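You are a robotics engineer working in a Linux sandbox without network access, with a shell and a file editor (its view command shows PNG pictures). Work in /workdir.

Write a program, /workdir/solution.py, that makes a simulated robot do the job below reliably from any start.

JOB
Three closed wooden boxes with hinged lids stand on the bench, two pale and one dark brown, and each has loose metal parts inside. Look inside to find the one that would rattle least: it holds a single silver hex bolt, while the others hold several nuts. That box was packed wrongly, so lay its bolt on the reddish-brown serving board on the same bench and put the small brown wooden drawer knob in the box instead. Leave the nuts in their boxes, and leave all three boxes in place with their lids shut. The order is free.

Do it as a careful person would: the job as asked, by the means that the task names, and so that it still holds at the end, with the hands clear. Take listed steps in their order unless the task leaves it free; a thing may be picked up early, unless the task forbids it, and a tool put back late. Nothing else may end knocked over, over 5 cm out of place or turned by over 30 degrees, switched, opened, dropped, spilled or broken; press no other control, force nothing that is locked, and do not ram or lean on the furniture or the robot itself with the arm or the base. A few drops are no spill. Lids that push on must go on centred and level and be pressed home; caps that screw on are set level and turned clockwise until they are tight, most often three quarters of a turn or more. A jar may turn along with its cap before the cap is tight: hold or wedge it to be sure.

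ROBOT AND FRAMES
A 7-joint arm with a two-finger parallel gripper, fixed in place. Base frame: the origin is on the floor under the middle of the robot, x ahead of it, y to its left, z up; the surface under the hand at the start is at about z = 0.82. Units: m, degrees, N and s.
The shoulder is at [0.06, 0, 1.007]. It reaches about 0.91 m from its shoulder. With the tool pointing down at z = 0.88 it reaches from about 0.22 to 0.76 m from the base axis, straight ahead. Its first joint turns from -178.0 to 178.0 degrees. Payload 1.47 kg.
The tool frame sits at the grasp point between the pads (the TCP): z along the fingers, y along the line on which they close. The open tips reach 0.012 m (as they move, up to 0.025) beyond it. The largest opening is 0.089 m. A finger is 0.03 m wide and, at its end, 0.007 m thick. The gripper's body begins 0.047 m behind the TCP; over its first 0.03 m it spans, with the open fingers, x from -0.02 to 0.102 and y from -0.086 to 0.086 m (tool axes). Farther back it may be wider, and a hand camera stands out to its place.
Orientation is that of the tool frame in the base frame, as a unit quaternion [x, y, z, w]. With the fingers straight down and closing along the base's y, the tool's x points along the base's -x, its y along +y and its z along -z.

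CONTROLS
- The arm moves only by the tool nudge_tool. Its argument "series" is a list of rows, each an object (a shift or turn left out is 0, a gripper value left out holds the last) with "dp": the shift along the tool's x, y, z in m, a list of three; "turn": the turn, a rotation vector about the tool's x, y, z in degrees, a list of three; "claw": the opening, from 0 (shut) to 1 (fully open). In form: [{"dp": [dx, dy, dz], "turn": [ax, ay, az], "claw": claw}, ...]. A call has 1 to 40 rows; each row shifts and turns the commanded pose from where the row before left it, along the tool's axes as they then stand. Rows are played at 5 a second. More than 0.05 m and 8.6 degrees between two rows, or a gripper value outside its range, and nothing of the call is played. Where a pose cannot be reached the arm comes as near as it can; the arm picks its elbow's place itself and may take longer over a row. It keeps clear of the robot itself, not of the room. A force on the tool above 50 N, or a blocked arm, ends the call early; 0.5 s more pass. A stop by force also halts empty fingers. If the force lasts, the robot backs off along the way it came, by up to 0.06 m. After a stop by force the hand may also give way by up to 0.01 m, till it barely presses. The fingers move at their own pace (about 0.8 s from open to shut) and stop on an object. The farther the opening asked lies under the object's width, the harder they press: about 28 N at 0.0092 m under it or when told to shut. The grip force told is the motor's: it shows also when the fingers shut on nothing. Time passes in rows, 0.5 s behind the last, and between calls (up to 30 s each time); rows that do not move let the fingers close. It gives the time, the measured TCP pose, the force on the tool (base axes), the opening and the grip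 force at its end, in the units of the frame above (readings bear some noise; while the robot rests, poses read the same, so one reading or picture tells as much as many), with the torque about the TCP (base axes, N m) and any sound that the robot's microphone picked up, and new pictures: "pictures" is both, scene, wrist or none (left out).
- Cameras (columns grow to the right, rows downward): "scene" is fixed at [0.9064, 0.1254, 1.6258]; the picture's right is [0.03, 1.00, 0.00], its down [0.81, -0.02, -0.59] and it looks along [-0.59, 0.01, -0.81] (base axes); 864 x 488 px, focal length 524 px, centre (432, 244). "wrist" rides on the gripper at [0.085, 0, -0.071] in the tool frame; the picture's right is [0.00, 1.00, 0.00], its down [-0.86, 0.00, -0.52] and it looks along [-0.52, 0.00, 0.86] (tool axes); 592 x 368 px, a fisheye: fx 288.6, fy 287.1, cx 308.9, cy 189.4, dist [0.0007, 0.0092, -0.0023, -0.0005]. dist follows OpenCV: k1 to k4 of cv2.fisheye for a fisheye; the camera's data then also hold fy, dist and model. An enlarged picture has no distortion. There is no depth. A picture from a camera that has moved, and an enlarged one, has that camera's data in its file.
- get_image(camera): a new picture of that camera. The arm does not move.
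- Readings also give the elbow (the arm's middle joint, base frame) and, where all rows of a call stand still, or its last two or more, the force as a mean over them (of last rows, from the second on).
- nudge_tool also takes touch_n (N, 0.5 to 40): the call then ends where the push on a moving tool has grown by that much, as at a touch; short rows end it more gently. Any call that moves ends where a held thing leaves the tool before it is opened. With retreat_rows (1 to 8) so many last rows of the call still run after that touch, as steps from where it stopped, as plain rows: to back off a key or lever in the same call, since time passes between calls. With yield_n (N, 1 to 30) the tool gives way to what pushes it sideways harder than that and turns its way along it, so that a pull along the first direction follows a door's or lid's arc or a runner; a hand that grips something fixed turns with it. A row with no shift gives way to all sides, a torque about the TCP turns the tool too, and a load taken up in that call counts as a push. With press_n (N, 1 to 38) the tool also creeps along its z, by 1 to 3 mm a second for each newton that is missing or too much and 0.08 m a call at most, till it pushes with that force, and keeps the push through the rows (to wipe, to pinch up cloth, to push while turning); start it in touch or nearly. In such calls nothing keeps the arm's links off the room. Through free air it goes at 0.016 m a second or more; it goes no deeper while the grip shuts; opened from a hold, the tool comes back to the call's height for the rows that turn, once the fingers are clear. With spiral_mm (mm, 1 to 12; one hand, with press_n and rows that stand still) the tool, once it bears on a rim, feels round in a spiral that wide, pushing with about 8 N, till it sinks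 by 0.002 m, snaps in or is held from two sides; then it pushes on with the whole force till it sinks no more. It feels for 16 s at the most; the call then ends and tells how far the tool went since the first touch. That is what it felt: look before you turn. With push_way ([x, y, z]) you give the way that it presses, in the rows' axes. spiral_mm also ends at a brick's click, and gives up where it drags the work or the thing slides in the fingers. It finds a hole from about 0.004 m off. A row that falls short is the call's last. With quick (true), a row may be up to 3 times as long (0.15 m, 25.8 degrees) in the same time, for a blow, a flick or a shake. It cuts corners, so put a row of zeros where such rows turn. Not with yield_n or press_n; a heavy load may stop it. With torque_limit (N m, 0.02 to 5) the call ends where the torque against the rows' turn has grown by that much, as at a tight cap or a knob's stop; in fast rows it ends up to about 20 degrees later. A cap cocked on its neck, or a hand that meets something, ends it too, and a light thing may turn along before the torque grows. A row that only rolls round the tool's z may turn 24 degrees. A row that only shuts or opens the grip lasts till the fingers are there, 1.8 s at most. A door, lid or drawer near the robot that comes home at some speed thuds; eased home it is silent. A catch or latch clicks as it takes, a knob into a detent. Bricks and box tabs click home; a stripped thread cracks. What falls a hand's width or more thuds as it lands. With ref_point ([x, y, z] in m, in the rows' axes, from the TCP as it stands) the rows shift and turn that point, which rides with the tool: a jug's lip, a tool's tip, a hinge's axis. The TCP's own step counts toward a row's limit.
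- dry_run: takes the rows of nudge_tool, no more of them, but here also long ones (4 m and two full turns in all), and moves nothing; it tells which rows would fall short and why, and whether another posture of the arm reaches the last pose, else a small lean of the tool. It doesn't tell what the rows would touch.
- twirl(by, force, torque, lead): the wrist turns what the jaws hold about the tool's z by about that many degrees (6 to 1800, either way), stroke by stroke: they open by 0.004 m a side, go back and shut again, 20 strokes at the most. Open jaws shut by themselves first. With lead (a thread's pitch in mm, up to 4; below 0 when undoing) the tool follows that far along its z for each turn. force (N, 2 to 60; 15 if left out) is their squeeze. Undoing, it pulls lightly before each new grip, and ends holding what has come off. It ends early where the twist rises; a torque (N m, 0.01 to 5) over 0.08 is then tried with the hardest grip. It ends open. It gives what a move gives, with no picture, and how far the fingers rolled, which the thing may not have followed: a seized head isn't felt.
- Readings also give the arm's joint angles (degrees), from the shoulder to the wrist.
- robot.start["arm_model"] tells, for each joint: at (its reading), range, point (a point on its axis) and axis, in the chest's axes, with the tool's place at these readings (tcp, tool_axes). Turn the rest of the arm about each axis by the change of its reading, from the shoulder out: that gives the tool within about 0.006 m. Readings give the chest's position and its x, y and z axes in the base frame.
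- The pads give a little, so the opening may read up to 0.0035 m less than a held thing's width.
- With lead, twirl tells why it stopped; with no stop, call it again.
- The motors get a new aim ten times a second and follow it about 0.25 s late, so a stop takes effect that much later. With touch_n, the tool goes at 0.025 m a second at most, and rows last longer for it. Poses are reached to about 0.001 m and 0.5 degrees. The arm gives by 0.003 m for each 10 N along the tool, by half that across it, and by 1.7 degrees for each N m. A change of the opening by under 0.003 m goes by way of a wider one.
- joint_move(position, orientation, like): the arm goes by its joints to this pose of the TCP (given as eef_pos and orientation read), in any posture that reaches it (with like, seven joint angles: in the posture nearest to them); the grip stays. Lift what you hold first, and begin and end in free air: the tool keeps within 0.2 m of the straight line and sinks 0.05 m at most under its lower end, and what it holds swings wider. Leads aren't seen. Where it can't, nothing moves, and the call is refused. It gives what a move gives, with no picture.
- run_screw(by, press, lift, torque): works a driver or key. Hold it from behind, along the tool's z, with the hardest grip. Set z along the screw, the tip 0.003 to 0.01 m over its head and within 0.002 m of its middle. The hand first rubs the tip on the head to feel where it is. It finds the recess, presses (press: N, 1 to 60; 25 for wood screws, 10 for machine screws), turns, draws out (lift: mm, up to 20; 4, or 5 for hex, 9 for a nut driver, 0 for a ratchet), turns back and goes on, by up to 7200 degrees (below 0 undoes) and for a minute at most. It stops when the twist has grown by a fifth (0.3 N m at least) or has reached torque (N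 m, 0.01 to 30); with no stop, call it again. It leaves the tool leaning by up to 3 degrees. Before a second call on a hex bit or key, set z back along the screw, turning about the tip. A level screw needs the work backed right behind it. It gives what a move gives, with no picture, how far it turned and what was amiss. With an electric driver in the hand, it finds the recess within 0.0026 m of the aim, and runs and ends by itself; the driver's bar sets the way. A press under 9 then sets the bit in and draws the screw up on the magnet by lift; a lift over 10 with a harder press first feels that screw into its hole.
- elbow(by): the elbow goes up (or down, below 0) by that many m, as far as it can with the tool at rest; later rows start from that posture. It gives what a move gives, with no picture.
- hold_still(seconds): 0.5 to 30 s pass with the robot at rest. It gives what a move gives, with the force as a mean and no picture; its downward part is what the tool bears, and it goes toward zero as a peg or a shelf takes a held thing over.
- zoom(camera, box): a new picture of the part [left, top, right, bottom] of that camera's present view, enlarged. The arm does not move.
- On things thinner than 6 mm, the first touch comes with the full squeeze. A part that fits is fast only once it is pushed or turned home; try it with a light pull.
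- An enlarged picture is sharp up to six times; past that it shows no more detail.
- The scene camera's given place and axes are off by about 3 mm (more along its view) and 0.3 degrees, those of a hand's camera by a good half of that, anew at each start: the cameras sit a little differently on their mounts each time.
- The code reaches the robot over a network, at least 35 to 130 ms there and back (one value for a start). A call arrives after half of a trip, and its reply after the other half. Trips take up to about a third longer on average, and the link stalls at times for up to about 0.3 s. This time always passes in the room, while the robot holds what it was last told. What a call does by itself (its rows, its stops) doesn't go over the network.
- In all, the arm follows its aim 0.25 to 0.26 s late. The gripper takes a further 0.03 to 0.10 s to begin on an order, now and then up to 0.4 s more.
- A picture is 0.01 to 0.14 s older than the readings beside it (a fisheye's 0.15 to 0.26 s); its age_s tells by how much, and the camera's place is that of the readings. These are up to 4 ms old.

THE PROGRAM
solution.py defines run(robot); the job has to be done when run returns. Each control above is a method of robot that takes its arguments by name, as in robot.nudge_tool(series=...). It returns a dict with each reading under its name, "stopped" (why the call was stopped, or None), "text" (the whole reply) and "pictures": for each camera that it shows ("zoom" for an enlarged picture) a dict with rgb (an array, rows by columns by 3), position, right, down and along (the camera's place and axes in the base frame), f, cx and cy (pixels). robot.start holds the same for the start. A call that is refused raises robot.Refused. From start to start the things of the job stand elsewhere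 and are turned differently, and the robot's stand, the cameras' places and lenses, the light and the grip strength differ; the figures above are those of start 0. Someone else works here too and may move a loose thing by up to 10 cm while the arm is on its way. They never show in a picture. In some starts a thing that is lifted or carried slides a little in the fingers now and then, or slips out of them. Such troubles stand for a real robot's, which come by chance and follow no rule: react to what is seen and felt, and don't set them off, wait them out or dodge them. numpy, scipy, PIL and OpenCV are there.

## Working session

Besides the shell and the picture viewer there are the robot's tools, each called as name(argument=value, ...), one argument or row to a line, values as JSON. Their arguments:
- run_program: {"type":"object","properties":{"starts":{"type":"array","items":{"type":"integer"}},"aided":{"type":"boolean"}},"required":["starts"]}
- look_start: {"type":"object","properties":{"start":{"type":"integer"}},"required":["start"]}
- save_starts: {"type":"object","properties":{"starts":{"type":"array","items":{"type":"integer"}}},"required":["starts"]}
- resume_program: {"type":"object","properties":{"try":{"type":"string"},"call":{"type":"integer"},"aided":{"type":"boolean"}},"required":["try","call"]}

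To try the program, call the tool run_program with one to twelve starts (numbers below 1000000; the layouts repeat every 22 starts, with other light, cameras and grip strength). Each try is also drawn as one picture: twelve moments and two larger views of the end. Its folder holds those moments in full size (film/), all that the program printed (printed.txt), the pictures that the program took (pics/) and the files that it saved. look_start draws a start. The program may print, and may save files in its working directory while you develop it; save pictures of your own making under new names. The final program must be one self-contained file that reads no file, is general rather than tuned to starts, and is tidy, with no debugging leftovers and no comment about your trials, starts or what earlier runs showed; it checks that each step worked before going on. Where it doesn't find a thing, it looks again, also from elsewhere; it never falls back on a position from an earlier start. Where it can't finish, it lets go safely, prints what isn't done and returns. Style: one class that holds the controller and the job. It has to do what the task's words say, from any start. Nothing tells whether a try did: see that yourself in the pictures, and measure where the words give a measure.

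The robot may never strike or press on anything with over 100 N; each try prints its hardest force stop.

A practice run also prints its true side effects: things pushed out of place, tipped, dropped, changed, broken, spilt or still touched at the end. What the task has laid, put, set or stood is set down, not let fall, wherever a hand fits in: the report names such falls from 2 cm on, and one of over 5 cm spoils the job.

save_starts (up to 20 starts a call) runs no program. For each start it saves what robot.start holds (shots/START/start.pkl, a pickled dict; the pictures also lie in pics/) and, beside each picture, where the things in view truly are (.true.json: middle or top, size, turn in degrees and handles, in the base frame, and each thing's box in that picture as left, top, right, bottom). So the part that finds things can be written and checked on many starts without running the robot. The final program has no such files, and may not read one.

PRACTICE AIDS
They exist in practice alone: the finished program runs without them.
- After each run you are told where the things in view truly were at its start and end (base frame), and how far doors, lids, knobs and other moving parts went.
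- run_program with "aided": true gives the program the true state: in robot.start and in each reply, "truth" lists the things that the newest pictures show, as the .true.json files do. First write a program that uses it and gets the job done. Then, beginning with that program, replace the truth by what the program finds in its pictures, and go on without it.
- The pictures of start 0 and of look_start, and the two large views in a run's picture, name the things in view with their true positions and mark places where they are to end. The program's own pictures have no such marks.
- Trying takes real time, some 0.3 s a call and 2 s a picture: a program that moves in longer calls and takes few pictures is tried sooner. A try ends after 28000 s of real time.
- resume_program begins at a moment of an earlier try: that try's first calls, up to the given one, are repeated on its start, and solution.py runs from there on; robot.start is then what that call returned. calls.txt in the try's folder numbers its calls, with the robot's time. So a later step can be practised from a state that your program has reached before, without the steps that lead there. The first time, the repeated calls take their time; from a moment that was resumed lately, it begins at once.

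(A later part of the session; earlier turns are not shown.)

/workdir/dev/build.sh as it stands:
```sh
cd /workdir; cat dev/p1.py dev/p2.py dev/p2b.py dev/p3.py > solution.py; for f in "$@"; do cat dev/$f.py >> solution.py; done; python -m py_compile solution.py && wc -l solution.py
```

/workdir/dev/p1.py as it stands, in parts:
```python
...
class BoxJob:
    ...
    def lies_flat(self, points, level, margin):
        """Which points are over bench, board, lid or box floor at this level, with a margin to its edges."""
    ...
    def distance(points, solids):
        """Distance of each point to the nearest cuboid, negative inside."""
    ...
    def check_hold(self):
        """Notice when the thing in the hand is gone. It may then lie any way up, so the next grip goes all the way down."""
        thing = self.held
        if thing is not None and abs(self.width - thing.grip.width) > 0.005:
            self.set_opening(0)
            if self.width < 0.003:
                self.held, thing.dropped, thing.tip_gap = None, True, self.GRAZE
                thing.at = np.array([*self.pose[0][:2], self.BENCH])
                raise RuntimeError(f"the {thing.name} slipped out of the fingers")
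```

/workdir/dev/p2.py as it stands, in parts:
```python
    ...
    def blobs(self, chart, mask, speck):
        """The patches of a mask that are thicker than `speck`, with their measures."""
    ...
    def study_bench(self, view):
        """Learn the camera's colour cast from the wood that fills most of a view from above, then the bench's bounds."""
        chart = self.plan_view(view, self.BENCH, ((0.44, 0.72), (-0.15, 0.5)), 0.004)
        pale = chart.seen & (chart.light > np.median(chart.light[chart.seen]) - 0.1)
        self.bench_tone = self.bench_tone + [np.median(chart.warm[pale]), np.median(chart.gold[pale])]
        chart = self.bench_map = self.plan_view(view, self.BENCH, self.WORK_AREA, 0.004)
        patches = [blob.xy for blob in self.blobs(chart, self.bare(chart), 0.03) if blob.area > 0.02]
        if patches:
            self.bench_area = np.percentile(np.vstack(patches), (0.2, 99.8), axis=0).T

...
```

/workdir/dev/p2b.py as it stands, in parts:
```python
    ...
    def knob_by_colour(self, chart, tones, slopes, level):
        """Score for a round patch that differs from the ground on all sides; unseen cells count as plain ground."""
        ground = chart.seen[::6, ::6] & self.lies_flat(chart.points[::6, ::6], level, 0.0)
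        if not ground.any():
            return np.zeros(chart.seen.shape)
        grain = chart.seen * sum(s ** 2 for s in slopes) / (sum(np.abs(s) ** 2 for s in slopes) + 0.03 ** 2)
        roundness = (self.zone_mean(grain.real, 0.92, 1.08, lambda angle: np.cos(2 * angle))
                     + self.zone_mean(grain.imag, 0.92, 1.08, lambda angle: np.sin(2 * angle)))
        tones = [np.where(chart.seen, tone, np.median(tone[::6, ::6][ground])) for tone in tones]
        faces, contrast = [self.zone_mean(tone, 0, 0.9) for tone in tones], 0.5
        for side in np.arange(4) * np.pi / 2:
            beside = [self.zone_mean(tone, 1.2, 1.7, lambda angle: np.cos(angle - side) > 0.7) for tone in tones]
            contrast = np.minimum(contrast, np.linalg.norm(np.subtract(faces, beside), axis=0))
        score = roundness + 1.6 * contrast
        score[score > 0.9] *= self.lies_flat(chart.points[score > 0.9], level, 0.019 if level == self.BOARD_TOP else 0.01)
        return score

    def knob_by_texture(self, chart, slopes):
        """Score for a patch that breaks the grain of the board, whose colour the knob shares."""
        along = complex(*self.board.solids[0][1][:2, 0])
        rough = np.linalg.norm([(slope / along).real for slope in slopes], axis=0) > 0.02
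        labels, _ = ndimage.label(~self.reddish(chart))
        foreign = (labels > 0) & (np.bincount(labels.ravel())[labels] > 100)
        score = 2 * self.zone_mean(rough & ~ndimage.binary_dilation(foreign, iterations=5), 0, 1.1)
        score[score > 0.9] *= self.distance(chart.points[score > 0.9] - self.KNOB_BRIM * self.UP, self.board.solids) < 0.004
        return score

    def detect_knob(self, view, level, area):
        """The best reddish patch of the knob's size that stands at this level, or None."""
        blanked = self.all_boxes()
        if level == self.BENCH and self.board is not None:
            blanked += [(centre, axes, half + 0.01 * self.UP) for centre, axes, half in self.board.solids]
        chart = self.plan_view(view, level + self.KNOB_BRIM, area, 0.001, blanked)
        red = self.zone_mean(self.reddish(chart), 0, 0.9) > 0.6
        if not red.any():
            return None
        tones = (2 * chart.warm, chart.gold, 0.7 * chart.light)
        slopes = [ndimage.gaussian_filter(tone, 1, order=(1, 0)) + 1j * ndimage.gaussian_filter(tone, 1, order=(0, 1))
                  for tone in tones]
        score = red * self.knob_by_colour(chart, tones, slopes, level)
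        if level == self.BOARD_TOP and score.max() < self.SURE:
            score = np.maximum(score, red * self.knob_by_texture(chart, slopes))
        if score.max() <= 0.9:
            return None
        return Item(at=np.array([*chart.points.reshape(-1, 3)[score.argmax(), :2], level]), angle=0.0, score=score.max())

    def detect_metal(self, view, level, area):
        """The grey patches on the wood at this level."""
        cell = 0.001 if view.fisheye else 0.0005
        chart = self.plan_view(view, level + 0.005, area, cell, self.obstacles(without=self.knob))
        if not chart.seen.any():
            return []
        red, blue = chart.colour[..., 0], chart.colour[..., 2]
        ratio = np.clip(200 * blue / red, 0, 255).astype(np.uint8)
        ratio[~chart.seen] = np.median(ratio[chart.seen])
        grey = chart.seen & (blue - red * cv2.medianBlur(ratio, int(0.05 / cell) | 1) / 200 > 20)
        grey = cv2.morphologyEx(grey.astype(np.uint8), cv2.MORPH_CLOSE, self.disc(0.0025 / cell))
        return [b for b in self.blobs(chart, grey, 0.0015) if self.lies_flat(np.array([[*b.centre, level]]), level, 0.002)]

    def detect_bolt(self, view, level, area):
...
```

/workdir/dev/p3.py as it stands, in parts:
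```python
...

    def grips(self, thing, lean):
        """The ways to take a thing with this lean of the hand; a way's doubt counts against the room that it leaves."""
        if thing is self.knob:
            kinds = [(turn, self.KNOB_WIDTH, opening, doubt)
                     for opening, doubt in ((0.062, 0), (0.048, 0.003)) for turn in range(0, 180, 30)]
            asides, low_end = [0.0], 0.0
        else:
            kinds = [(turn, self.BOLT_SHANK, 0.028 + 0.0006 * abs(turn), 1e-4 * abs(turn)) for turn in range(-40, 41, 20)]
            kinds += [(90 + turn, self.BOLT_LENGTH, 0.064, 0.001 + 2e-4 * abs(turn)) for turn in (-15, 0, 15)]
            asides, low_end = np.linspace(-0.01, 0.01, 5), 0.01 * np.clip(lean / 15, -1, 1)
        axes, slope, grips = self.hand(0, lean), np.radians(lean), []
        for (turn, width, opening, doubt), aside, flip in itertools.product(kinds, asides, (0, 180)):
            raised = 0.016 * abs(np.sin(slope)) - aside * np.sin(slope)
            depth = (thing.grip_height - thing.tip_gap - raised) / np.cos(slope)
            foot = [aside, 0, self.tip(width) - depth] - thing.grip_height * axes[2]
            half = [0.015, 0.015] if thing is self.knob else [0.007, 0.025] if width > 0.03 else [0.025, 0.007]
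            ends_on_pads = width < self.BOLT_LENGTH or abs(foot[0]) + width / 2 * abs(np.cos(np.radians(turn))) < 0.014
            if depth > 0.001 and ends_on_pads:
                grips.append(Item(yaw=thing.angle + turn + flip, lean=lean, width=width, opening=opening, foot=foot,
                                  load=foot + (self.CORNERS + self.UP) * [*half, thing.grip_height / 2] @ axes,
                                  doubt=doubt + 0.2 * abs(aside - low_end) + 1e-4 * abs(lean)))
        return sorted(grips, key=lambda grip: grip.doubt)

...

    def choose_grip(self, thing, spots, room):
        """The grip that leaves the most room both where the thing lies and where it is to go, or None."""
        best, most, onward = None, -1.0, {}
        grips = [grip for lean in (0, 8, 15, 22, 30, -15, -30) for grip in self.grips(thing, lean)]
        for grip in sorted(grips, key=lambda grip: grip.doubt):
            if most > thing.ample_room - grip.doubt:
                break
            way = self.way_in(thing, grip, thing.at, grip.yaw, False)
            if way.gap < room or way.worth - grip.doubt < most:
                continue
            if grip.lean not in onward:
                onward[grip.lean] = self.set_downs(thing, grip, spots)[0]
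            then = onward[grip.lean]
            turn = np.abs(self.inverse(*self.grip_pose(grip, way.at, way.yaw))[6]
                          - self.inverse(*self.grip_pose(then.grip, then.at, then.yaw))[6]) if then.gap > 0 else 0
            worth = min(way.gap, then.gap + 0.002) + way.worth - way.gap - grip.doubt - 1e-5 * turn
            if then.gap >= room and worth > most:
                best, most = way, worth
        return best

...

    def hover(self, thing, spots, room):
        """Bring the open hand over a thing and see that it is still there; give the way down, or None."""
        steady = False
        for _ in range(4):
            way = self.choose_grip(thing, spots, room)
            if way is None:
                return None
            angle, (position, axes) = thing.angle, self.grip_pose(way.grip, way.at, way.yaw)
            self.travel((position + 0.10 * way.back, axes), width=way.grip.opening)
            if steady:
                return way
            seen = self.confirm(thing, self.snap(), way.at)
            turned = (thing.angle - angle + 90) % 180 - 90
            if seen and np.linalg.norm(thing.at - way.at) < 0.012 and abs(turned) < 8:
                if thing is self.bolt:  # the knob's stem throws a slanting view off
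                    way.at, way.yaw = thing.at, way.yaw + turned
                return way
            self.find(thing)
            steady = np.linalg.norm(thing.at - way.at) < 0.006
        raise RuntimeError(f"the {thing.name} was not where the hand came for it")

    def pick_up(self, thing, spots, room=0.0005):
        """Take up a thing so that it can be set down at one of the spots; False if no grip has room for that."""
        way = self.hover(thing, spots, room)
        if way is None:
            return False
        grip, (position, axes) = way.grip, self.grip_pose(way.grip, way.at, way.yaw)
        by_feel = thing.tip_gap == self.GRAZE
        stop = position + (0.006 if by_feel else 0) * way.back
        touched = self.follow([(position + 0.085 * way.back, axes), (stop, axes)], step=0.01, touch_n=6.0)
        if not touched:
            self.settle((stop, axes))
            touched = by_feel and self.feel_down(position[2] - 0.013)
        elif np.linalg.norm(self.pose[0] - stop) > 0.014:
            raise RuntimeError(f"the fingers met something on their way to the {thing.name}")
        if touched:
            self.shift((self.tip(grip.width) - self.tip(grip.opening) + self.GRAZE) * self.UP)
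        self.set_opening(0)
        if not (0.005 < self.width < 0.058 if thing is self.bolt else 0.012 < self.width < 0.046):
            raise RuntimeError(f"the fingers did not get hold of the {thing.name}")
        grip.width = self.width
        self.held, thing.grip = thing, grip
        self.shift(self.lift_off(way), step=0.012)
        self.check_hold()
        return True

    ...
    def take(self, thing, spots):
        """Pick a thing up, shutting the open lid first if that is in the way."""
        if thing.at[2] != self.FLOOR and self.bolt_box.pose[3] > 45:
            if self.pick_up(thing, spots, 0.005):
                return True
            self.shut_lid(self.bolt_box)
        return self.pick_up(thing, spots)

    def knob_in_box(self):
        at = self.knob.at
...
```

run_program(
  starts=[48,53],
)

```text
start 48: the program ran to its end; ended at 314 s after 177 calls; force stops 0; side effects: none; picture: runs/024_start48/film.png
truly, at the start (base frame, m): hinged box lid middle [0.518, 0.27, 0.886], turned to -0.0 degrees (shut 0.0, open 100.0); serving board middle [0.619, 0.056, 0.828], turned 94.0 degrees; drawer knob middle [0.791, 0.281, 0.837], turned 140.0 degrees
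truly, at the end (base frame, m): hinged box lid middle [0.529, 0.269, 0.886], turned to -0.0 degrees (shut 0.0, open 100.0); hex bolt middle [0.638, 0.06, 0.841], turned -119.0 degrees; serving board middle [0.619, 0.055, 0.828], turned 94.0 degrees; hinged box middle [0.531, 0.269, 0.85], turned -91.0 degrees; hinged box lid middle [0.518, 0.49, 0.886], turned to -0.0 degrees (shut 0.0, open 100.0); hinged box middle [0.52, 0.49, 0.85], turned -90.0 degrees; hinged box lid middle [0.718, 0.44, 0.886], turned to -0.0 degrees (shut 0.0, open 100.0); third bench vice jaw middle [0.396, -0.06, 0.788], slid to 0.006 (shut 0.0, open 0.06)
truly, parts that move: hinged box lid turns from 0 (shut) to 100 (open) degrees: -0 at the start, -0 to 97.5 on the way, -0 at the end; hinged box lid turns from 0 (shut) to 100 (open) degrees: -0 at the start, -0 to -0 on the way, -0 at the end; hinged box lid turns from 0 (shut) to 100 (open) degrees: -0 at the start, -0 to -0 on the way, -0 at the end; hinged box lid turns from 0 (shut) to 100 (open) degrees: -0 at the start, -0 to -0 on the way, -0 at the end; third bench vice jaw slides from 0 (shut) to 60 (open) mm: 6 at the start, 6 to 6 on the way, 6 at the end; third bench vice handle turns from 0 (shut) to 5400 (open) degrees: 540 at the start, 540 to 540 on the way, 540 at the end; hinged box lid turns from 0 (shut) to 100 (open) degrees: 97.3 at the start, 97.3 to 97.5 on the way, 97.5 at the end; hinged box lid turns from 0 (shut) to 100 (open) degrees: -0 at the start, -0 to -0 on the way, -0 at the end
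dropped knob [0.51  0.12  0.904]
Trouble: the knob slipped out of the fingers
dropped knob [0.511 0.177 0.942]
Trouble: the knob slipped out of the fingers
The job is done.
t 314.2 wall 480

start 53: the program ran to its end; ended at 376 s after 198 calls; force stops 0; side effects: knob was dropped, not set down; drawer knob was let fall 6 cm into its place; picture: runs/024_start53/film.png
truly, at the start (base frame, m): hinged box lid middle [0.519, 0.27, 0.886], turned to -0.0 degrees (shut 0.0, open 100.0); serving board middle [0.685, 0.046, 0.828], turned 90.0 degrees; drawer knob middle [0.671, 0.305, 0.837], turned -29.0 degrees; hinged box middle [0.52, 0.27, 0.85], turned -90.0 degrees; hinged box lid middle [0.519, 0.49, 0.886], turned to -0.0 degrees (shut 0.0, open 100.0); hinged box middle [0.52, 0.49, 0.85], turned -90.0 degrees
truly, at the end (base frame, m): hinged box lid middle [0.529, 0.276, 0.886], turned to -0.0 degrees (shut 0.0, open 100.0); hex bolt middle [0.706, 0.047, 0.841], turned -119.0 degrees; serving board middle [0.685, 0.046, 0.828], turned 90.0 degrees; drawer knob middle [0.605, -0.003, 0.837], turned -46.0 degrees; hinged box middle [0.53, 0.276, 0.85], turned -90.0 degrees; hinged box lid middle [0.519, 0.49, 0.886], turned to -0.0 degrees (shut 0.0, open 100.0); hinged box middle [0.52, 0.49, 0.85], turned -90.0 degrees; hinged box lid middle [0.719, 0.44, 0.886], turned to -0.0 degrees (shut 0.0, open 100.0)
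truly, parts that move: hinged box lid turns from 0 (shut) to 100 (open) degrees: -0 at the start, -0 to -0 on the way, -0 at the end; hinged box lid turns from 0 (shut) to 100 (open) degrees: -0 at the start, -0 to -0 on the way, -0 at the end; hinged box lid turns from 0 (shut) to 100 (open) degrees: -0 at the start, -0 to -0 on the way, -0 at the end; third bench vice jaw slides from 0 (shut) to 60 (open) mm: 6 at the start, 6 to 6 on the way, 6 at the end; third bench vice handle turns from 0 (shut) to 5400 (open) degrees: 540 at the start, 540 to 540 on the way, 540 at the end; hinged box lid turns from 0 (shut) to 100 (open) degrees: 98.3 at the start, 98.3 to 98.3 on the way, 98.3 at the end; hinged box lid turns from 0 (shut) to 100 (open) degrees: 98.1 at the start, 98.1 to 98.2 on the way, 98.2 at the end; hinged box lid turns from 0 (shut) to 100 (open) degrees: 98.1 at the start, -0 to 100 on the way, 100 at the end
dropped knob [ 0.599 -0.03   0.916]
Trouble: the knob slipped out of the fingers
Trouble: there is no room to grip the knob
Trouble: there is no room to grip the knob
Trouble: there is no room to grip the knob
Trouble: there is no room to grip the knob
Trouble: there is no room to grip the knob
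Not done: putting the knob in the box.
t 375.9 wall 548
```

View /workdir/runs/024_start53/film.png

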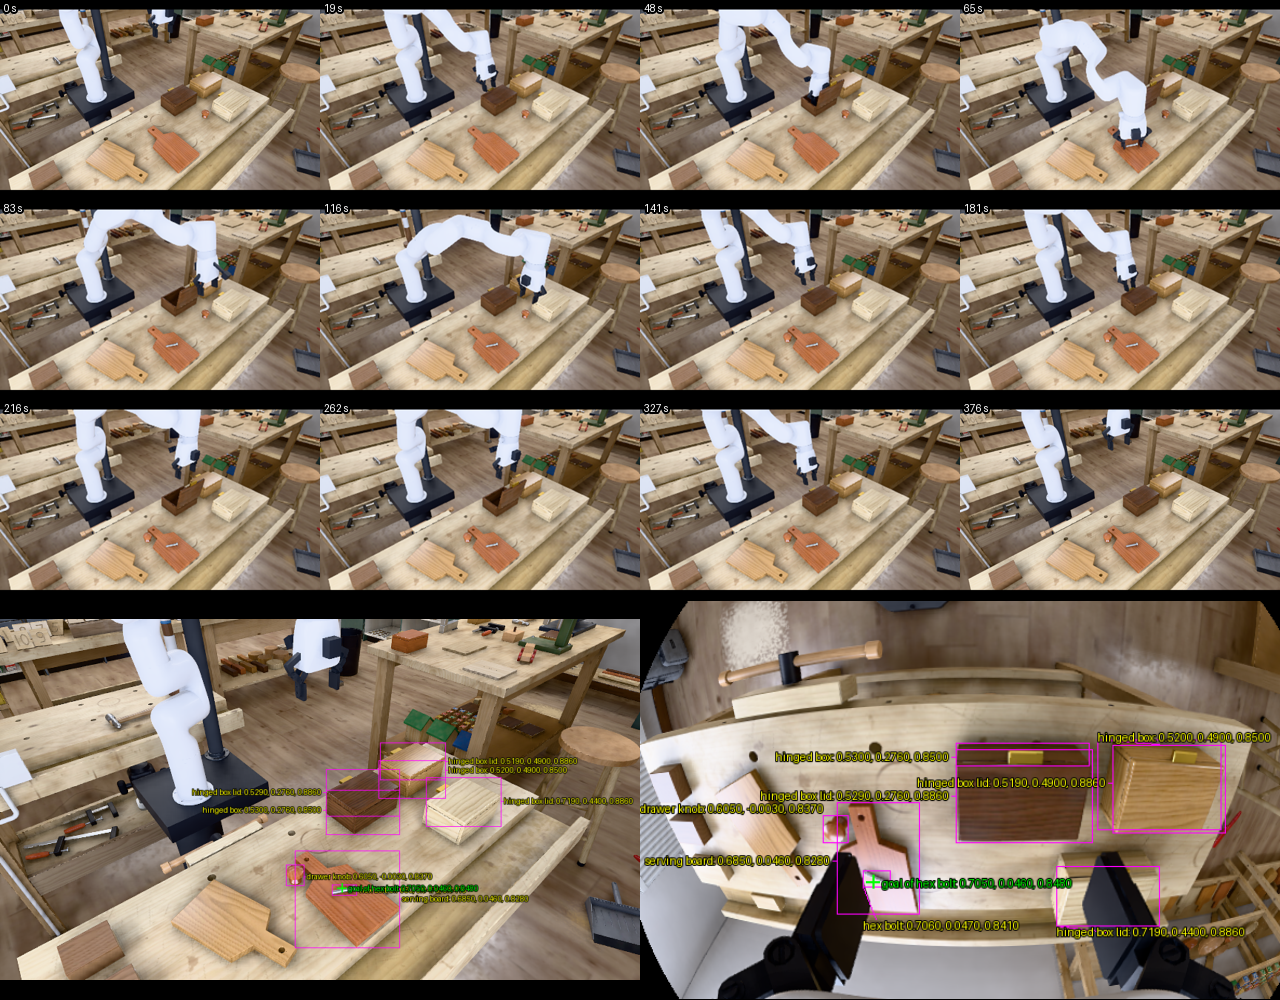

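```bash
cd /workdir && cat dev/tail.py; cat dev/tr.sh; ls runs/024_start53; sh dev/tr.sh 024_start53 110 230 | cut -c1-200 | head -120
```

```text
# ---- dev tracing
import time, pickle
_T0 = time.time()
def _fmt(v):
    if isinstance(v, np.ndarray): return np.round(v, 4).tolist() if v.size < 10 else '..'
    if isinstance(v, (float, np.floating)): return round(float(v), 4)
    if isinstance(v, Item): return {k: _fmt(x) for k, x in vars(v).items() if k in ('name', 'pose', 'at', 'angle', 'yaw', 'lean', 'width', 'opening', 'gap', 'score', 'whole', 'grip', 'foot')}
    if isinstance(v, (list, tuple)): return [_fmt(x) for x in v[:3]]
    return v
def _wrap(name):
    f = getattr(BoxJob, name)
    def g(self, *a, **k):
        r = f(self, *a, **k)
        s = self.state
        line = f"{s['t']:6.1f} {time.time()-_T0:5.0f} {name} "
        if name in ('follow', 'set_opening'):
            line += f"{k} -> {r} p={s['eef_pos']} F={s['ft_force']} w={s['width']}/{s['grasp_force']} J={np.round(s['joint angles']).astype(int).tolist()} {s.get('heard', '')}"
            if name == 'follow': line += f" err={np.round((self.pose[0]-list(a[0])[-1][0])*1000,1)}"
        elif name in ('spot', 'measure_box'): line += f"{r} {_fmt(a[0])}"
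        elif name == 'route': line += 'None' if r is None else f'n={len(r)} top={max(p[2] for p, _ in r):.3f} ' + str([np.round(p, 2).tolist() for p, _ in r[::6]])
        else: line += str(_fmt(r))
        open('trace.txt', 'a').write(line + '\n')
        return r
    setattr(BoxJob, name, g)
for _n in ('follow', 'set_opening', 'spot', 'measure_box', 'choose_grip', 'carry_over', 'detect_board', 'detect_knob', 'detect_bolt', 'board_below', 'route'): _wrap(_n)
_run = run
def run(robot):
    J = BoxJob(robot)
    try: J.run()
    finally:
        pickle.dump(dict(mount=J.mount, tone=J.bench_tone, area=J.bench_area), open('calib.pkl', 'wb'))
        print('t', J.state['t'], 'wall', round(time.time() - _T0))
# usage: tr.sh run from to
awk -v a=$2 -v b=$3 '$1>=a && $1<=b' /workdir/runs/$1*/trace.txt | grep -v "follow {'step': 0.01} -> None" | grep -v 'detect_.* None' | sed -e "s/the force on the tool changed by as much as was asked; the commanded pose now lies on the row's line, as far along as the tool got/TOUCH/" -e "s/'//g" -e 's/, /,/g' -e 's/: /:/g' -e 's/-> None //' -e 's/  */ /g' | cut -c1-${4:-230} | cut -d' ' -f2,4-
calls.txt
film
film.png
pics
printed.txt
solution.py
trace.txt
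110.2 set_opening {} p=[0.4428,0.2699,0.904] F=[0.0,0.2,-0.1] w=0.0545/0.0 J=[29,-3,9,135,-15,37,-130] 
111.4 follow {} p=[0.4327,0.2707,0.9448] F=[0.5,0.7,-0.1] w=0.0545/0.1 J=[30,-8,10,133,-12,44,-132] err=[-1.1 0.6 -3. ]
111.4 measure_box True {pose:[0.5219,0.2703,-0.0214,0.0]}
111.4 choose_grip {grip:{yaw:270.0,lean:0,width:0.037,opening:0.062,foot:[0.0,0.0,0.031]},at:[0.67,0.305,0.82],yaw:270.0,gap:0.012}
111.4 route n=12 top=0.951 [[0.45,0.27,0.95],[0.57,0.29,0.95]]
116.1 follow {} p=[0.6709,0.3044,0.9519] F=[0.6,-0.4,0.3] w=0.0616/0.0 J=[26,50,1,46,0,84,-64] err=[ 0.9 -0.6 0.9]
116.1 detect_knob {at:[0.67,0.309,0.82],angle:0.0,score:1.336}
116.1 spot True {name:knob,at:[0.67,0.309,0.82],angle:0.0}
121.1 follow {touch_n:6.0} p=[0.6707,0.3051,0.8526] F=[0.1,0.0,-0.3] w=0.0616/0.0 J=[26,50,1,61,-1,68,-63] err=[0.7 0.1 1.6]
123.0 set_opening {} p=[0.6707,0.3052,0.8529] F=[0.8,-0.3,0.5] w=0.0372/24.4 J=[26,50,1,61,-1,68,-63] 
124.2 follow {} p=[0.6694,0.3065,0.8798] F=[0.8,0.3,-0.3] w=0.0372/25.1 J=[26,49,1,59,-1,72,-62] err=[-1.3 1.3 -3.1]
124.2 route n=21 top=0.915 [[0.67,0.29,0.88],[0.64,0.18,0.89],[0.62,0.06,0.91],[0.59,-0.03,0.9]]
132.2 follow {step:0.045} p=[0.6064,-0.0028,0.9139] F=[0.0,0.0,-0.4] w=0.0372/24.5 J=[8,18,-10,104,4,59,-66] err=[ 0.6 -0.8 1.8]
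134.8 set_opening {} p=[0.5995,-0.0294,0.9156] F=[-0.1,0.4,0.5] w=0.0/18.8 J=[7,16,-11,105,4,59,-68] 
135.9 set_opening {} p=[0.5995,-0.0294,0.9156] F=[0.6,-0.9,0.1] w=0.0/18.8 J=[7,16,-11,105,4,59,-68] 
137.1 set_opening {} p=[0.5995,-0.0294,0.9156] F=[0.2,-0.3,0.6] w=0.0137/0.1 J=[7,16,-11,105,4,59,-68] 
137.1 route n=18 top=0.941 [[0.59,-0.01,0.92],[0.53,0.09,0.93],[0.48,0.19,0.93]]
141.3 follow {} p=[0.4308,0.2703,0.9408] F=[-1.0,-0.2,-0.3] w=0.055/0.1 J=[29,-8,11,134,-12,43,-133] err=[ 0.1 -0. -0.3]
141.3 measure_box True {pose:[0.5213,0.2707,-0.1878,0.0]}
143.7 follow {touch_n:8.0} p=[0.4404,0.2702,0.9025] F=[-0.6,1.2,-1.7] w=0.055/0.1 J=[28,-3,10,136,-15,36,-130] err=[-0. -0.8 0. ]
145.1 set_opening {} p=[0.4404,0.2703,0.9027] F=[0.1,-0.2,0.2] w=0.04/3.6 J=[28,-3,10,135,-15,36,-130] 
150.7 follow {} p=[0.5823,0.2709,1.0159] F=[0.2,1.0,-1.1] w=0.04/4.0 J=[24,9,7,104,-14,51,-142] err=[-0.2 0.4 0.2]
152.0 set_opening {} p=[0.5823,0.2709,1.0158] F=[0.5,-0.7,0.5] w=0.0547/0.1 J=[24,9,7,104,-14,51,-142] 
153.2 follow {} p=[0.5698,0.2708,1.0585] F=[0.2,-0.1,-0.1] w=0.0547/0.1 J=[24,6,8,100,-13,57,-143] err=[-0.7 -0.1 -0.3]
153.2 route n=3 top=1.049 [[0.56,0.27,1.05]]
154.5 follow {} p=[0.541,0.2713,1.0303] F=[-0.4,-0.1,-0.3] w=0.0885/0.1 J=[22,15,8,88,-2,77,-149] err=[-0.3 0.6 1.3]
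154.5 measure_box True {pose:[0.5232,0.2714,0.0676,98.9493]}
154.5 route n=19 top=1.029 [[0.54,0.25,1.03],[0.57,0.13,1.02],[0.59,0.02,1.01],[0.62,-0.07,0.98]]
161.4 follow {} p=[0.6223,-0.0713,0.9787] F=[-0.6,-0.9,0.5] w=0.0885/0.1 J=[-8,36,-10,65,23,98,-138] err=[-0.7 -1.2 -1. ]
161.4 detect_knob {at:[0.6055,-0.0034,0.82],angle:0.0,score:1.4158}
161.4 spot True {name:knob,at:[0.6055,-0.0034,0.82],angle:0.0,grip:{yaw:270.0,lean:0,width:0.0372,opening:0.062,foot:[0.0,0.0,0.031]}}
161.4 choose_grip None
161.4 choose_grip None
161.4 route n=20 top=1.035 [[0.62,-0.05,0.98],[0.61,0.06,1.01],[0.6,0.18,1.03],[0.55,0.26,1.03]]
167.8 follow {} p=[0.5447,0.2701,1.0297] F=[0.2,0.3,0.1] w=0.0885/0.0 J=[25,15,5,88,-1,77,-150] err=[ 1.5 -1.4 0.7]
168.6 follow {} p=[0.5429,0.2722,1.0286] F=[-0.2,-0.5,-0.4] w=0.0885/0.1 J=[25,15,5,88,-1,77,-150] err=[-0.3 0.7 -0.4]
168.6 measure_box True {pose:[0.5233,0.2712,-0.0119,97.1153]}
168.6 route n=2 top=1.055 [[0.56,0.27,1.04]]
170.2 follow {} p=[0.5717,0.2709,1.0561] F=[-0.4,-0.1,0.3] w=0.0546/0.0 J=[27,6,5,100,-13,57,-143] err=[ 0.5 -0.3 1.4]
172.4 follow {touch_n:8.0} p=[0.5848,0.2715,1.0174] F=[0.1,0.4,0.3] w=0.0546/0.0 J=[26,9,4,103,-14,51,-142] err=[0.1 0.3 0.3]
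173.6 set_opening {} p=[0.5849,0.2713,1.0172] F=[0.0,-0.3,0.3] w=0.0399/4.9 J=[26,9,4,103,-14,51,-142] 
181.4 follow {} p=[0.4432,0.2726,0.9036] F=[-0.6,-2.2,3.3] w=0.0399/4.4 J=[29,-3,9,135,-15,36,-130] err=[0.8 1.4 1.1]
182.6 set_opening {} p=[0.4429,0.2724,0.9018] F=[-0.3,0.1,-0.1] w=0.0549/0.1 J=[29,-2,9,135,-15,36,-130] 
183.8 follow {} p=[0.4331,0.272,0.945] F=[-0.4,-0.3,-0.3] w=0.0549/0.1 J=[30,-8,9,133,-12,44,-132] err=[-0.6 -0.5 -0.6]
183.8 measure_box True {pose:[0.5204,0.2729,0.8567,0.0]}
183.8 choose_grip None
183.8 route n=11 top=1.140 [[0.43,0.27,0.96],[0.42,0.24,1.07]]
186.0 follow {} p=[0.4202,0.2202,1.1414] F=[0.1,0.0,-0.6] w=0.0889/0.0 J=[28,-9,3,98,1,91,-149] err=[0.2 0.2 1.4]
186.0 route n=11 top=1.123 [[0.42,0.22,1.12],[0.43,0.25,1.01]]
187.8 follow {} p=[0.4277,0.2689,0.9413] F=[-0.1,-0.1,-0.1] w=0.0549/0.0 J=[30,-8,9,134,-12,43,-134] err=[-1.5 -2.7 0.2]
188.6 follow {} p=[0.4296,0.2714,0.9393] F=[1.0,-0.1,0.5] w=0.0549/0.1 J=[30,-8,9,134,-12,42,-133] err=[ 0.4 -0.2 -1.8]
189.4 follow {} p=[0.4295,0.2729,0.9416] F=[0.1,0.1,-0.9] w=0.0549/0.0 J=[30,-8,10,134,-12,43,-133] err=[0.3 1.3 0.5]
189.4 measure_box True {pose:[0.521,0.2731,-0.2781,0.0]}
191.8 follow {touch_n:8.0} p=[0.4406,0.2735,0.9026] F=[0.0,-1.0,-0.8] w=0.0549/0.1 J=[29,-2,9,134,-15,37,-130] err=[0.4 0. 0.1]
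192.9 set_opening {} p=[0.4406,0.2734,0.9029] F=[0.0,-1.2,0.4] w=0.0398/5.5 J=[29,-2,9,134,-15,37,-130] 
198.5 follow {} p=[0.5821,0.273,1.0148] F=[-0.8,1.1,-0.3] w=0.0398/4.9 J=[25,9,6,103,-14,52,-142] err=[-0.1 0.2 -0.9]
199.8 set_opening {} p=[0.5821,0.2729,1.0147] F=[-0.6,0.8,0.3] w=0.0549/0.1 J=[25,9,6,104,-14,51,-142] 
201.0 follow {} p=[0.5699,0.2736,1.0571] F=[0.0,-0.8,-0.8] w=0.0549/0.1 J=[25,6,6,101,-13,57,-143] err=[-0.4 0.9 -0.6]
201.0 route n=3 top=1.048 [[0.56,0.27,1.05]]
202.2 follow {} p=[0.5414,0.2728,1.0309] F=[0.8,0.3,0.4] w=0.089/0.1 J=[23,15,7,88,-2,77,-148] err=[ 0.4 -0.2 1.9]
203.0 follow {} p=[0.5419,0.2727,1.0278] F=[0.0,0.3,0.3] w=0.089/0.2 J=[23,15,7,88,-2,77,-149] err=[ 0.9 -0.3 -1.2]
203.0 measure_box True {pose:[0.5238,0.2738,0.0264,96.8267]}
203.0 route n=20 top=1.035 [[0.56,0.27,1.03],[0.61,0.2,1.02],[0.62,0.09,1.0],[0.63,-0.03,0.98]]
208.6 follow {} p=[0.6272,-0.0449,0.9787] F=[-0.3,0.2,-0.1] w=0.089/0.1 J=[-7,36,-9,66,23,97,-136] err=[-1.8 -0.8 -1. ]
209.4 follow {} p=[0.6292,-0.0444,0.9796] F=[-0.2,0.1,0.5] w=0.089/0.0 J=[-7,36,-9,65,23,98,-136] err=[ 0.2 -0.3 -0.1]
209.4 detect_knob {at:[0.6055,-0.0034,0.82],angle:0.0,score:1.5869}
209.4 spot True {name:knob,at:[0.6055,-0.0034,0.82],angle:0.0,grip:{yaw:270.0,lean:0,width:0.0372,opening:0.062,foot:[0.0,0.0,0.031]}}
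209.4 choose_grip None
209.4 choose_grip None
209.4 route n=20 top=1.035 [[0.63,-0.03,0.98],[0.62,0.09,1.0],[0.61,0.2,1.02],[0.56,0.27,1.03]]
215.6 follow {} p=[0.5442,0.2741,1.0295] F=[-0.6,0.2,0.3] w=0.089/0.1 J=[25,15,6,87,-2,77,-150] err=[0.4 0.3 0.5]
215.6 measure_box True {pose:[0.5238,0.2733,-0.0953,96.8389]}
215.6 route n=2 top=1.055 [[0.56,0.27,1.04]]
217.2 follow {} p=[0.571,0.2728,1.0552] F=[-0.7,-1.3,0.4] w=0.0546/0.0 J=[27,6,5,101,-13,57,-142] err=[-0.1 -0.4 0.3]
219.6 follow {touch_n:8.0} p=[0.5855,0.2732,1.0173] F=[0.6,0.1,0.0] w=0.0546/0.0 J=[26,10,5,102,-14,52,-142] err=[ 0.8 -0. 0.1]
220.9 set_opening {} p=[0.5846,0.274,1.0176] F=[-0.1,0.2,0.4] w=0.0402/5.1 J=[26,10,5,102,-14,52,-142] 
228.5 follow {} p=[0.4443,0.2736,0.9018] F=[-0.4,0.1,3.1] w=0.0402/4.9 J=[29,-2,9,135,-15,36,-130] err=[ 1.3 0.2 -0.7]
229.7 set_opening {} p=[0.4436,0.273,0.9006] F=[0.3,-0.7,0.4] w=0.0546/0.2 J=[29,-2,9,135,-15,36,-130] 
```

```bash
cd /workdir && python - <<'E'
s=open('dev/p3.py').read()
def rep(old,new,n=1):
    global s
    assert s.count(old)==n,(old,s.count(old))
    s=s.replace(old,new)
rep('''    def grips(self, thing, lean):
''','''    def grips(self, thing, lean, tip_gap):
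''')
rep('''(thing.grip_height - thing.tip_gap - raised)''','''(thing.grip_height - tip_gap - raised)''')
rep('''    def choose_grip(self, thing, spots, room):''','''    def choose_grip(self, thing, spots, room, tip_gap):''')
rep('''for grip in self.grips(thing, lean)]''','''for grip in self.grips(thing, lean, tip_gap)]''')
rep('''    def hover(self, thing, spots, room):''','''    def hover(self, thing, spots, room, tip_gap):''')
rep('''self.choose_grip(thing, spots, room)''','''self.choose_grip(thing, spots, room, tip_gap)''')
rep('''    def pick_up(self, thing, spots, room=0.0005):
        """Take up a thing so that it can be set down at one of the spots; False if no grip has room for that."""
        way = self.hover(thing, spots, room)
''','''    def pick_up(self, thing, spots, room=0.0005, tip_gap=None):
        """Take up a thing so that it can be set down at one of the spots; False if no grip has room for that."""
        tip_gap = tip_gap or thing.tip_gap
        way = self.hover(thing, spots, room, tip_gap)
''')
rep('''        by_feel = thing.tip_gap == self.GRAZE''','''        by_feel = tip_gap == self.GRAZE''')
rep('''        """Pick a thing up, shutting the open lid first if that is in the way."""''','''        """Pick a thing up, shutting the open lid first if that is in the way, or reaching over the board's edge."""''')
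rep('''        return self.pick_up(thing, spots)

''','''        return self.pick_up(thing, spots) or self.pick_up(thing, spots, tip_gap=self.BOARD_TOP - self.BENCH + 0.0015)

''')
# over-long line
rep('''            kinds = [(turn, self.BOLT_SHANK, 0.028 + 0.0006 * abs(turn), 1e-4 * abs(turn)) for turn in range(-40, 41, 20)]
''','''            kinds = [(turn, self.BOLT_SHANK, 0.028 + 0.0006 * abs(turn), 1e-4 * abs(turn))
                     for turn in range(-40, 41, 20)]
''')
open('dev/p3.py','w').write(s)

s=open('dev/p1.py').read()
rep('''        """Notice when the thing in the hand is gone. It may then lie any way up, so the next grip goes all the way down."""''','''        """Notice when the thing in the hand is gone. It may then lie any way up, so the next grip is a deep one."""''')
open('dev/p1.py','w').write(s)

s=open('dev/p2.py').read()
rep('''        """Learn the camera's colour cast from the wood that fills most of a view from above, then the bench's bounds."""''','''        """Learn the colour cast from the wood that fills most of a view from above, then the bench's bounds."""''')
open('dev/p2.py','w').write(s)

s=open('dev/p2b.py').read()
rep('''        score[score > 0.9] *= self.lies_flat(chart.points[score > 0.9], level, 0.019 if level == self.BOARD_TOP else 0.01)
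''','''        margin = 0.019 if level == self.BOARD_TOP else 0.01
        score[score > 0.9] *= self.lies_flat(chart.points[score > 0.9], level, margin)
''')
rep('''        score[score > 0.9] *= self.distance(chart.points[score > 0.9] - self.KNOB_BRIM * self.UP, self.board.solids) < 0.004
''','''        feet = chart.points[score > 0.9] - self.KNOB_BRIM * self.UP
        score[score > 0.9] *= self.distance(feet, self.board.solids) < 0.004
''')
rep('''        return Item(at=np.array([*chart.points.reshape(-1, 3)[score.argmax(), :2], level]), angle=0.0, score=score.max())
''','''        x, y, _ = chart.points.reshape(-1, 3)[score.argmax()]
        return Item(at=np.array([x, y, level]), angle=0.0, score=score.max())
''')
rep('''        return [b for b in self.blobs(chart, grey, 0.0015) if self.lies_flat(np.array([[*b.centre, level]]), level, 0.002)]
''','''        return [blob for blob in self.blobs(chart, grey, 0.0015)
                if self.lies_flat(np.array([[*blob.centre, level]]), level, 0.002)]
''')
open('dev/p2b.py','w').write(s)
E
sh dev/build.sh tail inject; awk 'length>120{print FILENAME": "FNR": "length}' dev/p1.py dev/p2.py dev/p2b.py dev/p3.py; cat dev/ds.py
```

```text
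1479 solution.py
# rebuild (picture, state) records from run folders
import sys,glob,json,pickle,re,os
sys.path.insert(0,'/workdir/dev')
from off import *
from PIL import Image
S0=pickle.load(open('/workdir/shots/0/start.pkl','rb'))
def load(p):
    c=json.load(open(p[:-4]+'.json'))
    for k in ('position','right','down','along'): c[k]=np.array(c[k],float)
    c['rgb']=np.array(Image.open(p).convert('RGB')); return c
def records(d):
    calls=[l.split() for l in open(d+'/calls.txt')]
    times=[float(c[1]) for c in calls if len(c)>3 and c[3] in('get_image','zoom')]
    pics=[p for p in sorted(glob.glob(d+'/pics/*.png')) if not os.path.basename(p).startswith('000')]
    assert len(times)==len(pics),(d,len(times),len(pics))
    tr=[l for l in open(d+'/trace.txt')]
    J=BoxJob(NS(start=S0))
    vs=[view(J,load(p)) for p in pics[:2]]
    J.study_bench(vs[0]); f=J.detect_boxes(vs)[:3]
    f.sort(key=lambda f:np.linalg.norm(f.pose[:2]))
    J.boxes=[NS(pose=x.pose) for x in f]
    ps=J.fit_boxes(vs+[view(J,load(pics[2]))],[b.pose for b in J.boxes],(0.006,0.005,0.004,0.003,0.002),calibrate=True)
    for b,p in zip(J.boxes,ps): b.pose=p
    J.board=J.detect_board(vs[0]); out=[]
    for p,t in zip(pics,times):
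        w=0.089; poses=[b.pose.copy() for b in J.boxes]
        for l in tr:
            if float(l.split()[0])>t+1.0: break
            m=re.search(r' w=([\d.]+)/',l)
            if m and float(l.split()[0])<=t: w=float(m[1])
            m=re.search(r"measure_box True \{'pose': (\[.*?\])",l)
            if m:
                q=np.array(eval(m[1])); poses[int(np.argmin([np.linalg.norm(q[:2]-x[:2]) for x in poses]))]=q
        out.append(dict(path=p,t=t,w=w,poses=poses,board=J.board,mount=J.mount,tone=J.bench_tone,area=J.bench_area))
    return out
def restore(r):
    J=BoxJob(NS(start=S0)); J.boxes=[NS(pose=p) for p in r['poses']]; J.board=r['board']; J.mount=r['mount']; J.bench_tone=r['tone']; J.bench_area=r['area']
    return J,view(J,load(r['path']),r['w'])
if __name__=='__main__':
    from multiprocessing import Pool
    old=pickle.load(open('/workdir/dev/ds.pkl','rb')) if os.path.exists('/workdir/dev/ds.pkl') else {}
    ds=[d for pat in sys.argv[1:] for d in sorted(glob.glob('/workdir/runs/'+pat+'*')) if d not in old]
    with Pool(3) as P: old.update(zip(ds,P.map(records,ds)))
    pickle.dump(old,open('/workdir/dev/ds.pkl','wb')); print(len(old),sum(map(len,old.values())))
```

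run_program(
  starts=[53],
)

```text
start 53: the program ran to its end; ended at 352 s after 190 calls; force stops 0; side effects: none; picture: runs/025_start53/film.png
truly, at the start (base frame, m): hinged box lid middle [0.519, 0.27, 0.886], turned to -0.0 degrees (shut 0.0, open 100.0); serving board middle [0.685, 0.046, 0.828], turned 90.0 degrees; drawer knob middle [0.671, 0.305, 0.837], turned -29.0 degrees; hinged box middle [0.52, 0.27, 0.85], turned -90.0 degrees; hinged box lid middle [0.519, 0.49, 0.886], turned to -0.0 degrees (shut 0.0, open 100.0); hinged box middle [0.52, 0.49, 0.85], turned -90.0 degrees
truly, at the end (base frame, m): hinged box lid middle [0.529, 0.27, 0.886], turned to -0.0 degrees (shut 0.0, open 100.0); hex bolt middle [0.706, 0.047, 0.841], turned -118.0 degrees; serving board middle [0.685, 0.046, 0.828], turned 91.0 degrees; hinged box middle [0.53, 0.27, 0.85], turned -90.0 degrees; hinged box lid middle [0.519, 0.49, 0.886], turned to -0.0 degrees (shut 0.0, open 100.0); hinged box middle [0.52, 0.49, 0.85], turned -90.0 degrees; hinged box lid middle [0.719, 0.44, 0.886], turned to -0.0 degrees (shut 0.0, open 100.0)
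truly, parts that move: hinged box lid turns from 0 (shut) to 100 (open) degrees: -0 at the start, -0 to -0 on the way, -0 at the end; hinged box lid turns from 0 (shut) to 100 (open) degrees: -0 at the start, -0 to -0 on the way, -0 at the end; hinged box lid turns from 0 (shut) to 100 (open) degrees: -0 at the start, -0 to -0 on the way, -0 at the end; third bench vice jaw slides from 0 (shut) to 60 (open) mm: 6 at the start, 6 to 6 on the way, 6 at the end; third bench vice handle turns from 0 (shut) to 5400 (open) degrees: 540 at the start, 540 to 540 on the way, 540 at the end; hinged box lid turns from 0 (shut) to 100 (open) degrees: 98.7 at the start, 98.7 to 98.7 on the way, 98.7 at the end; hinged box lid turns from 0 (shut) to 100 (open) degrees: 98.9 at the start, 97.9 to 99 on the way, 97.9 at the end; hinged box lid turns from 0 (shut) to 100 (open) degrees: 98.9 at the start, -0 to 99.7 on the way, -0 at the end
dropped knob [ 0.601 -0.029  0.914]
Trouble: the knob slipped out of the fingers
dropped knob [ 0.567 -0.032  0.895]
Trouble: the knob slipped out of the fingers
The job is done.
t 351.8 wall 406
```

```bash
cd /workdir && sh dev/tr.sh 025_start53 128 352 | grep -E "choose_grip|spot|set_opening|carry" | cut -c1-200 | head -70
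```

```text
139.9 set_opening {} p=[0.601,-0.0298,0.9142] F=[0.6,0.5,-0.8] w=0.0/19.1 J=[9,17,-14,104,5,59,-69] 
140.9 set_opening {} p=[0.601,-0.0298,0.9142] F=[1.2,1.0,-0.3] w=0.0/20.1 J=[9,17,-14,104,5,59,-69] 
142.1 set_opening {} p=[0.601,-0.0298,0.9142] F=[-1.4,-0.4,0.2] w=0.014/0.0 J=[9,17,-14,104,5,59,-69] 
150.8 set_opening {} p=[0.4432,0.2692,0.9028] F=[-0.2,-0.3,-0.2] w=0.0399/3.4 J=[30,-2,8,135,-15,37,-131] 
157.7 set_opening {} p=[0.5869,0.269,1.0153] F=[0.1,-0.3,0.9] w=0.0546/0.2 J=[26,9,4,103,-14,50,-143] 
167.9 spot True {name:knob,at:[0.606,-0.0028,0.82],angle:0.0,grip:{yaw:270.0,lean:0,width:0.0374,opening:0.062,foot:[0.0,0.0,0.031]}}
167.9 choose_grip None
167.9 choose_grip None
180.0 set_opening {} p=[0.5895,0.2694,1.0163] F=[-0.1,0.1,-0.3] w=0.0403/4.8 J=[27,10,3,102,-13,51,-144] 
189.0 set_opening {} p=[0.4472,0.2701,0.9032] F=[0.0,-0.2,-0.1] w=0.0548/0.1 J=[30,-2,7,134,-15,36,-131] 
190.2 choose_grip None
190.2 choose_grip {grip:{yaw:240.0,lean:-15,width:0.037,opening:0.062,foot:[-0.0062,0.0,0.0448]},at:[0.606,-0.0028,0.82],yaw:240.0,gap:0.0109}
198.2 spot True {name:knob,at:[0.604,-0.0038,0.82],angle:0.0,grip:{yaw:270.0,lean:0,width:0.0374,opening:0.062,foot:[0.0,0.0,0.031]}}
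204.7 set_opening {} p=[0.602,-0.008,0.8643] F=[-0.2,-0.4,0.1] w=0.0365/25.3 J=[11,18,-17,115,26,45,-83] 
209.6 set_opening {} p=[0.5671,-0.0324,0.895] F=[-0.9,-0.2,-0.2] w=0.0/20.5 J=[9,9,-18,121,23,47,-84] 
210.6 set_opening {} p=[0.5671,-0.0324,0.8949] F=[-1.1,0.5,0.4] w=0.0/20.4 J=[9,9,-18,121,23,47,-84] 
212.1 set_opening {} p=[0.5671,-0.0324,0.8949] F=[0.2,0.9,-0.3] w=0.0138/0.0 J=[9,9,-18,121,23,47,-84] 
223.7 set_opening {} p=[0.444,0.2709,0.9008] F=[1.2,1.3,0.2] w=0.0398/3.1 J=[31,-2,8,134,-16,37,-130] 
230.5 set_opening {} p=[0.5868,0.2704,1.0162] F=[-0.2,0.1,0.1] w=0.0547/0.1 J=[26,9,4,103,-14,51,-143] 
237.6 spot False {name:knob,at:[0.5671,-0.0324,0.82],angle:0.0,grip:{yaw:240.0,lean:-15,width:0.0365,opening:0.062,foot:[-0.0062,0.0,0.0448]}}
287.7 spot True {name:knob,at:[0.633,-0.0237,0.82],angle:0.0,grip:{yaw:240.0,lean:-15,width:0.0365,opening:0.062,foot:[-0.0062,0.0,0.0448]}}
287.7 choose_grip {grip:{yaw:240.0,lean:0,width:0.037,opening:0.062,foot:[0.0,0.0,0.025]},at:[0.633,-0.0237,0.82],yaw:240.0,gap:0.012}
291.0 spot True {name:knob,at:[0.632,-0.0237,0.82],angle:0.0,grip:{yaw:240.0,lean:-15,width:0.0365,opening:0.062,foot:[-0.0062,0.0,0.0448]}}
300.8 set_opening {} p=[0.6338,-0.0248,0.8459] F=[0.1,-0.3,0.5] w=0.0372/24.5 J=[20,30,-26,100,16,53,-73] 
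308.0 carry_over {grip:{yaw:240.0,lean:0,width:0.0372,opening:0.062,foot:[0.0,0.0,0.025]},at:[0.5222,0.2709,0.828],yaw:0,gap:0.0118}
314.9 set_opening {} p=[0.5213,0.2713,0.8527] F=[0.6,-0.4,0.3] w=0.0494/0.1 J=[34,20,-4,111,2,49,-151] 
319.1 spot True {name:knob,at:[0.5042,0.2729,0.828],angle:0.0,grip:{yaw:240.0,lean:0,width:0.0372,opening:0.062,foot:[0.0,0.0,0.025]}}
326.3 set_opening {} p=[0.5984,0.2706,1.0164] F=[0.3,-0.7,-0.4] w=0.0398/4.5 J=[33,12,-3,101,-11,51,-146] 
335.3 set_opening {} p=[0.4529,0.2697,0.902] F=[-0.1,0.3,-0.4] w=0.055/0.0 J=[36,-1,1,134,-15,36,-132] 
346.3 spot True {name:bolt,at:[0.7061,0.0464,0.836],angle:61.9484,grip:{yaw:361.2871,lean:0,width:0.0504,opening:0.064,foot:[0.0,0.0,0.0234]}}
```

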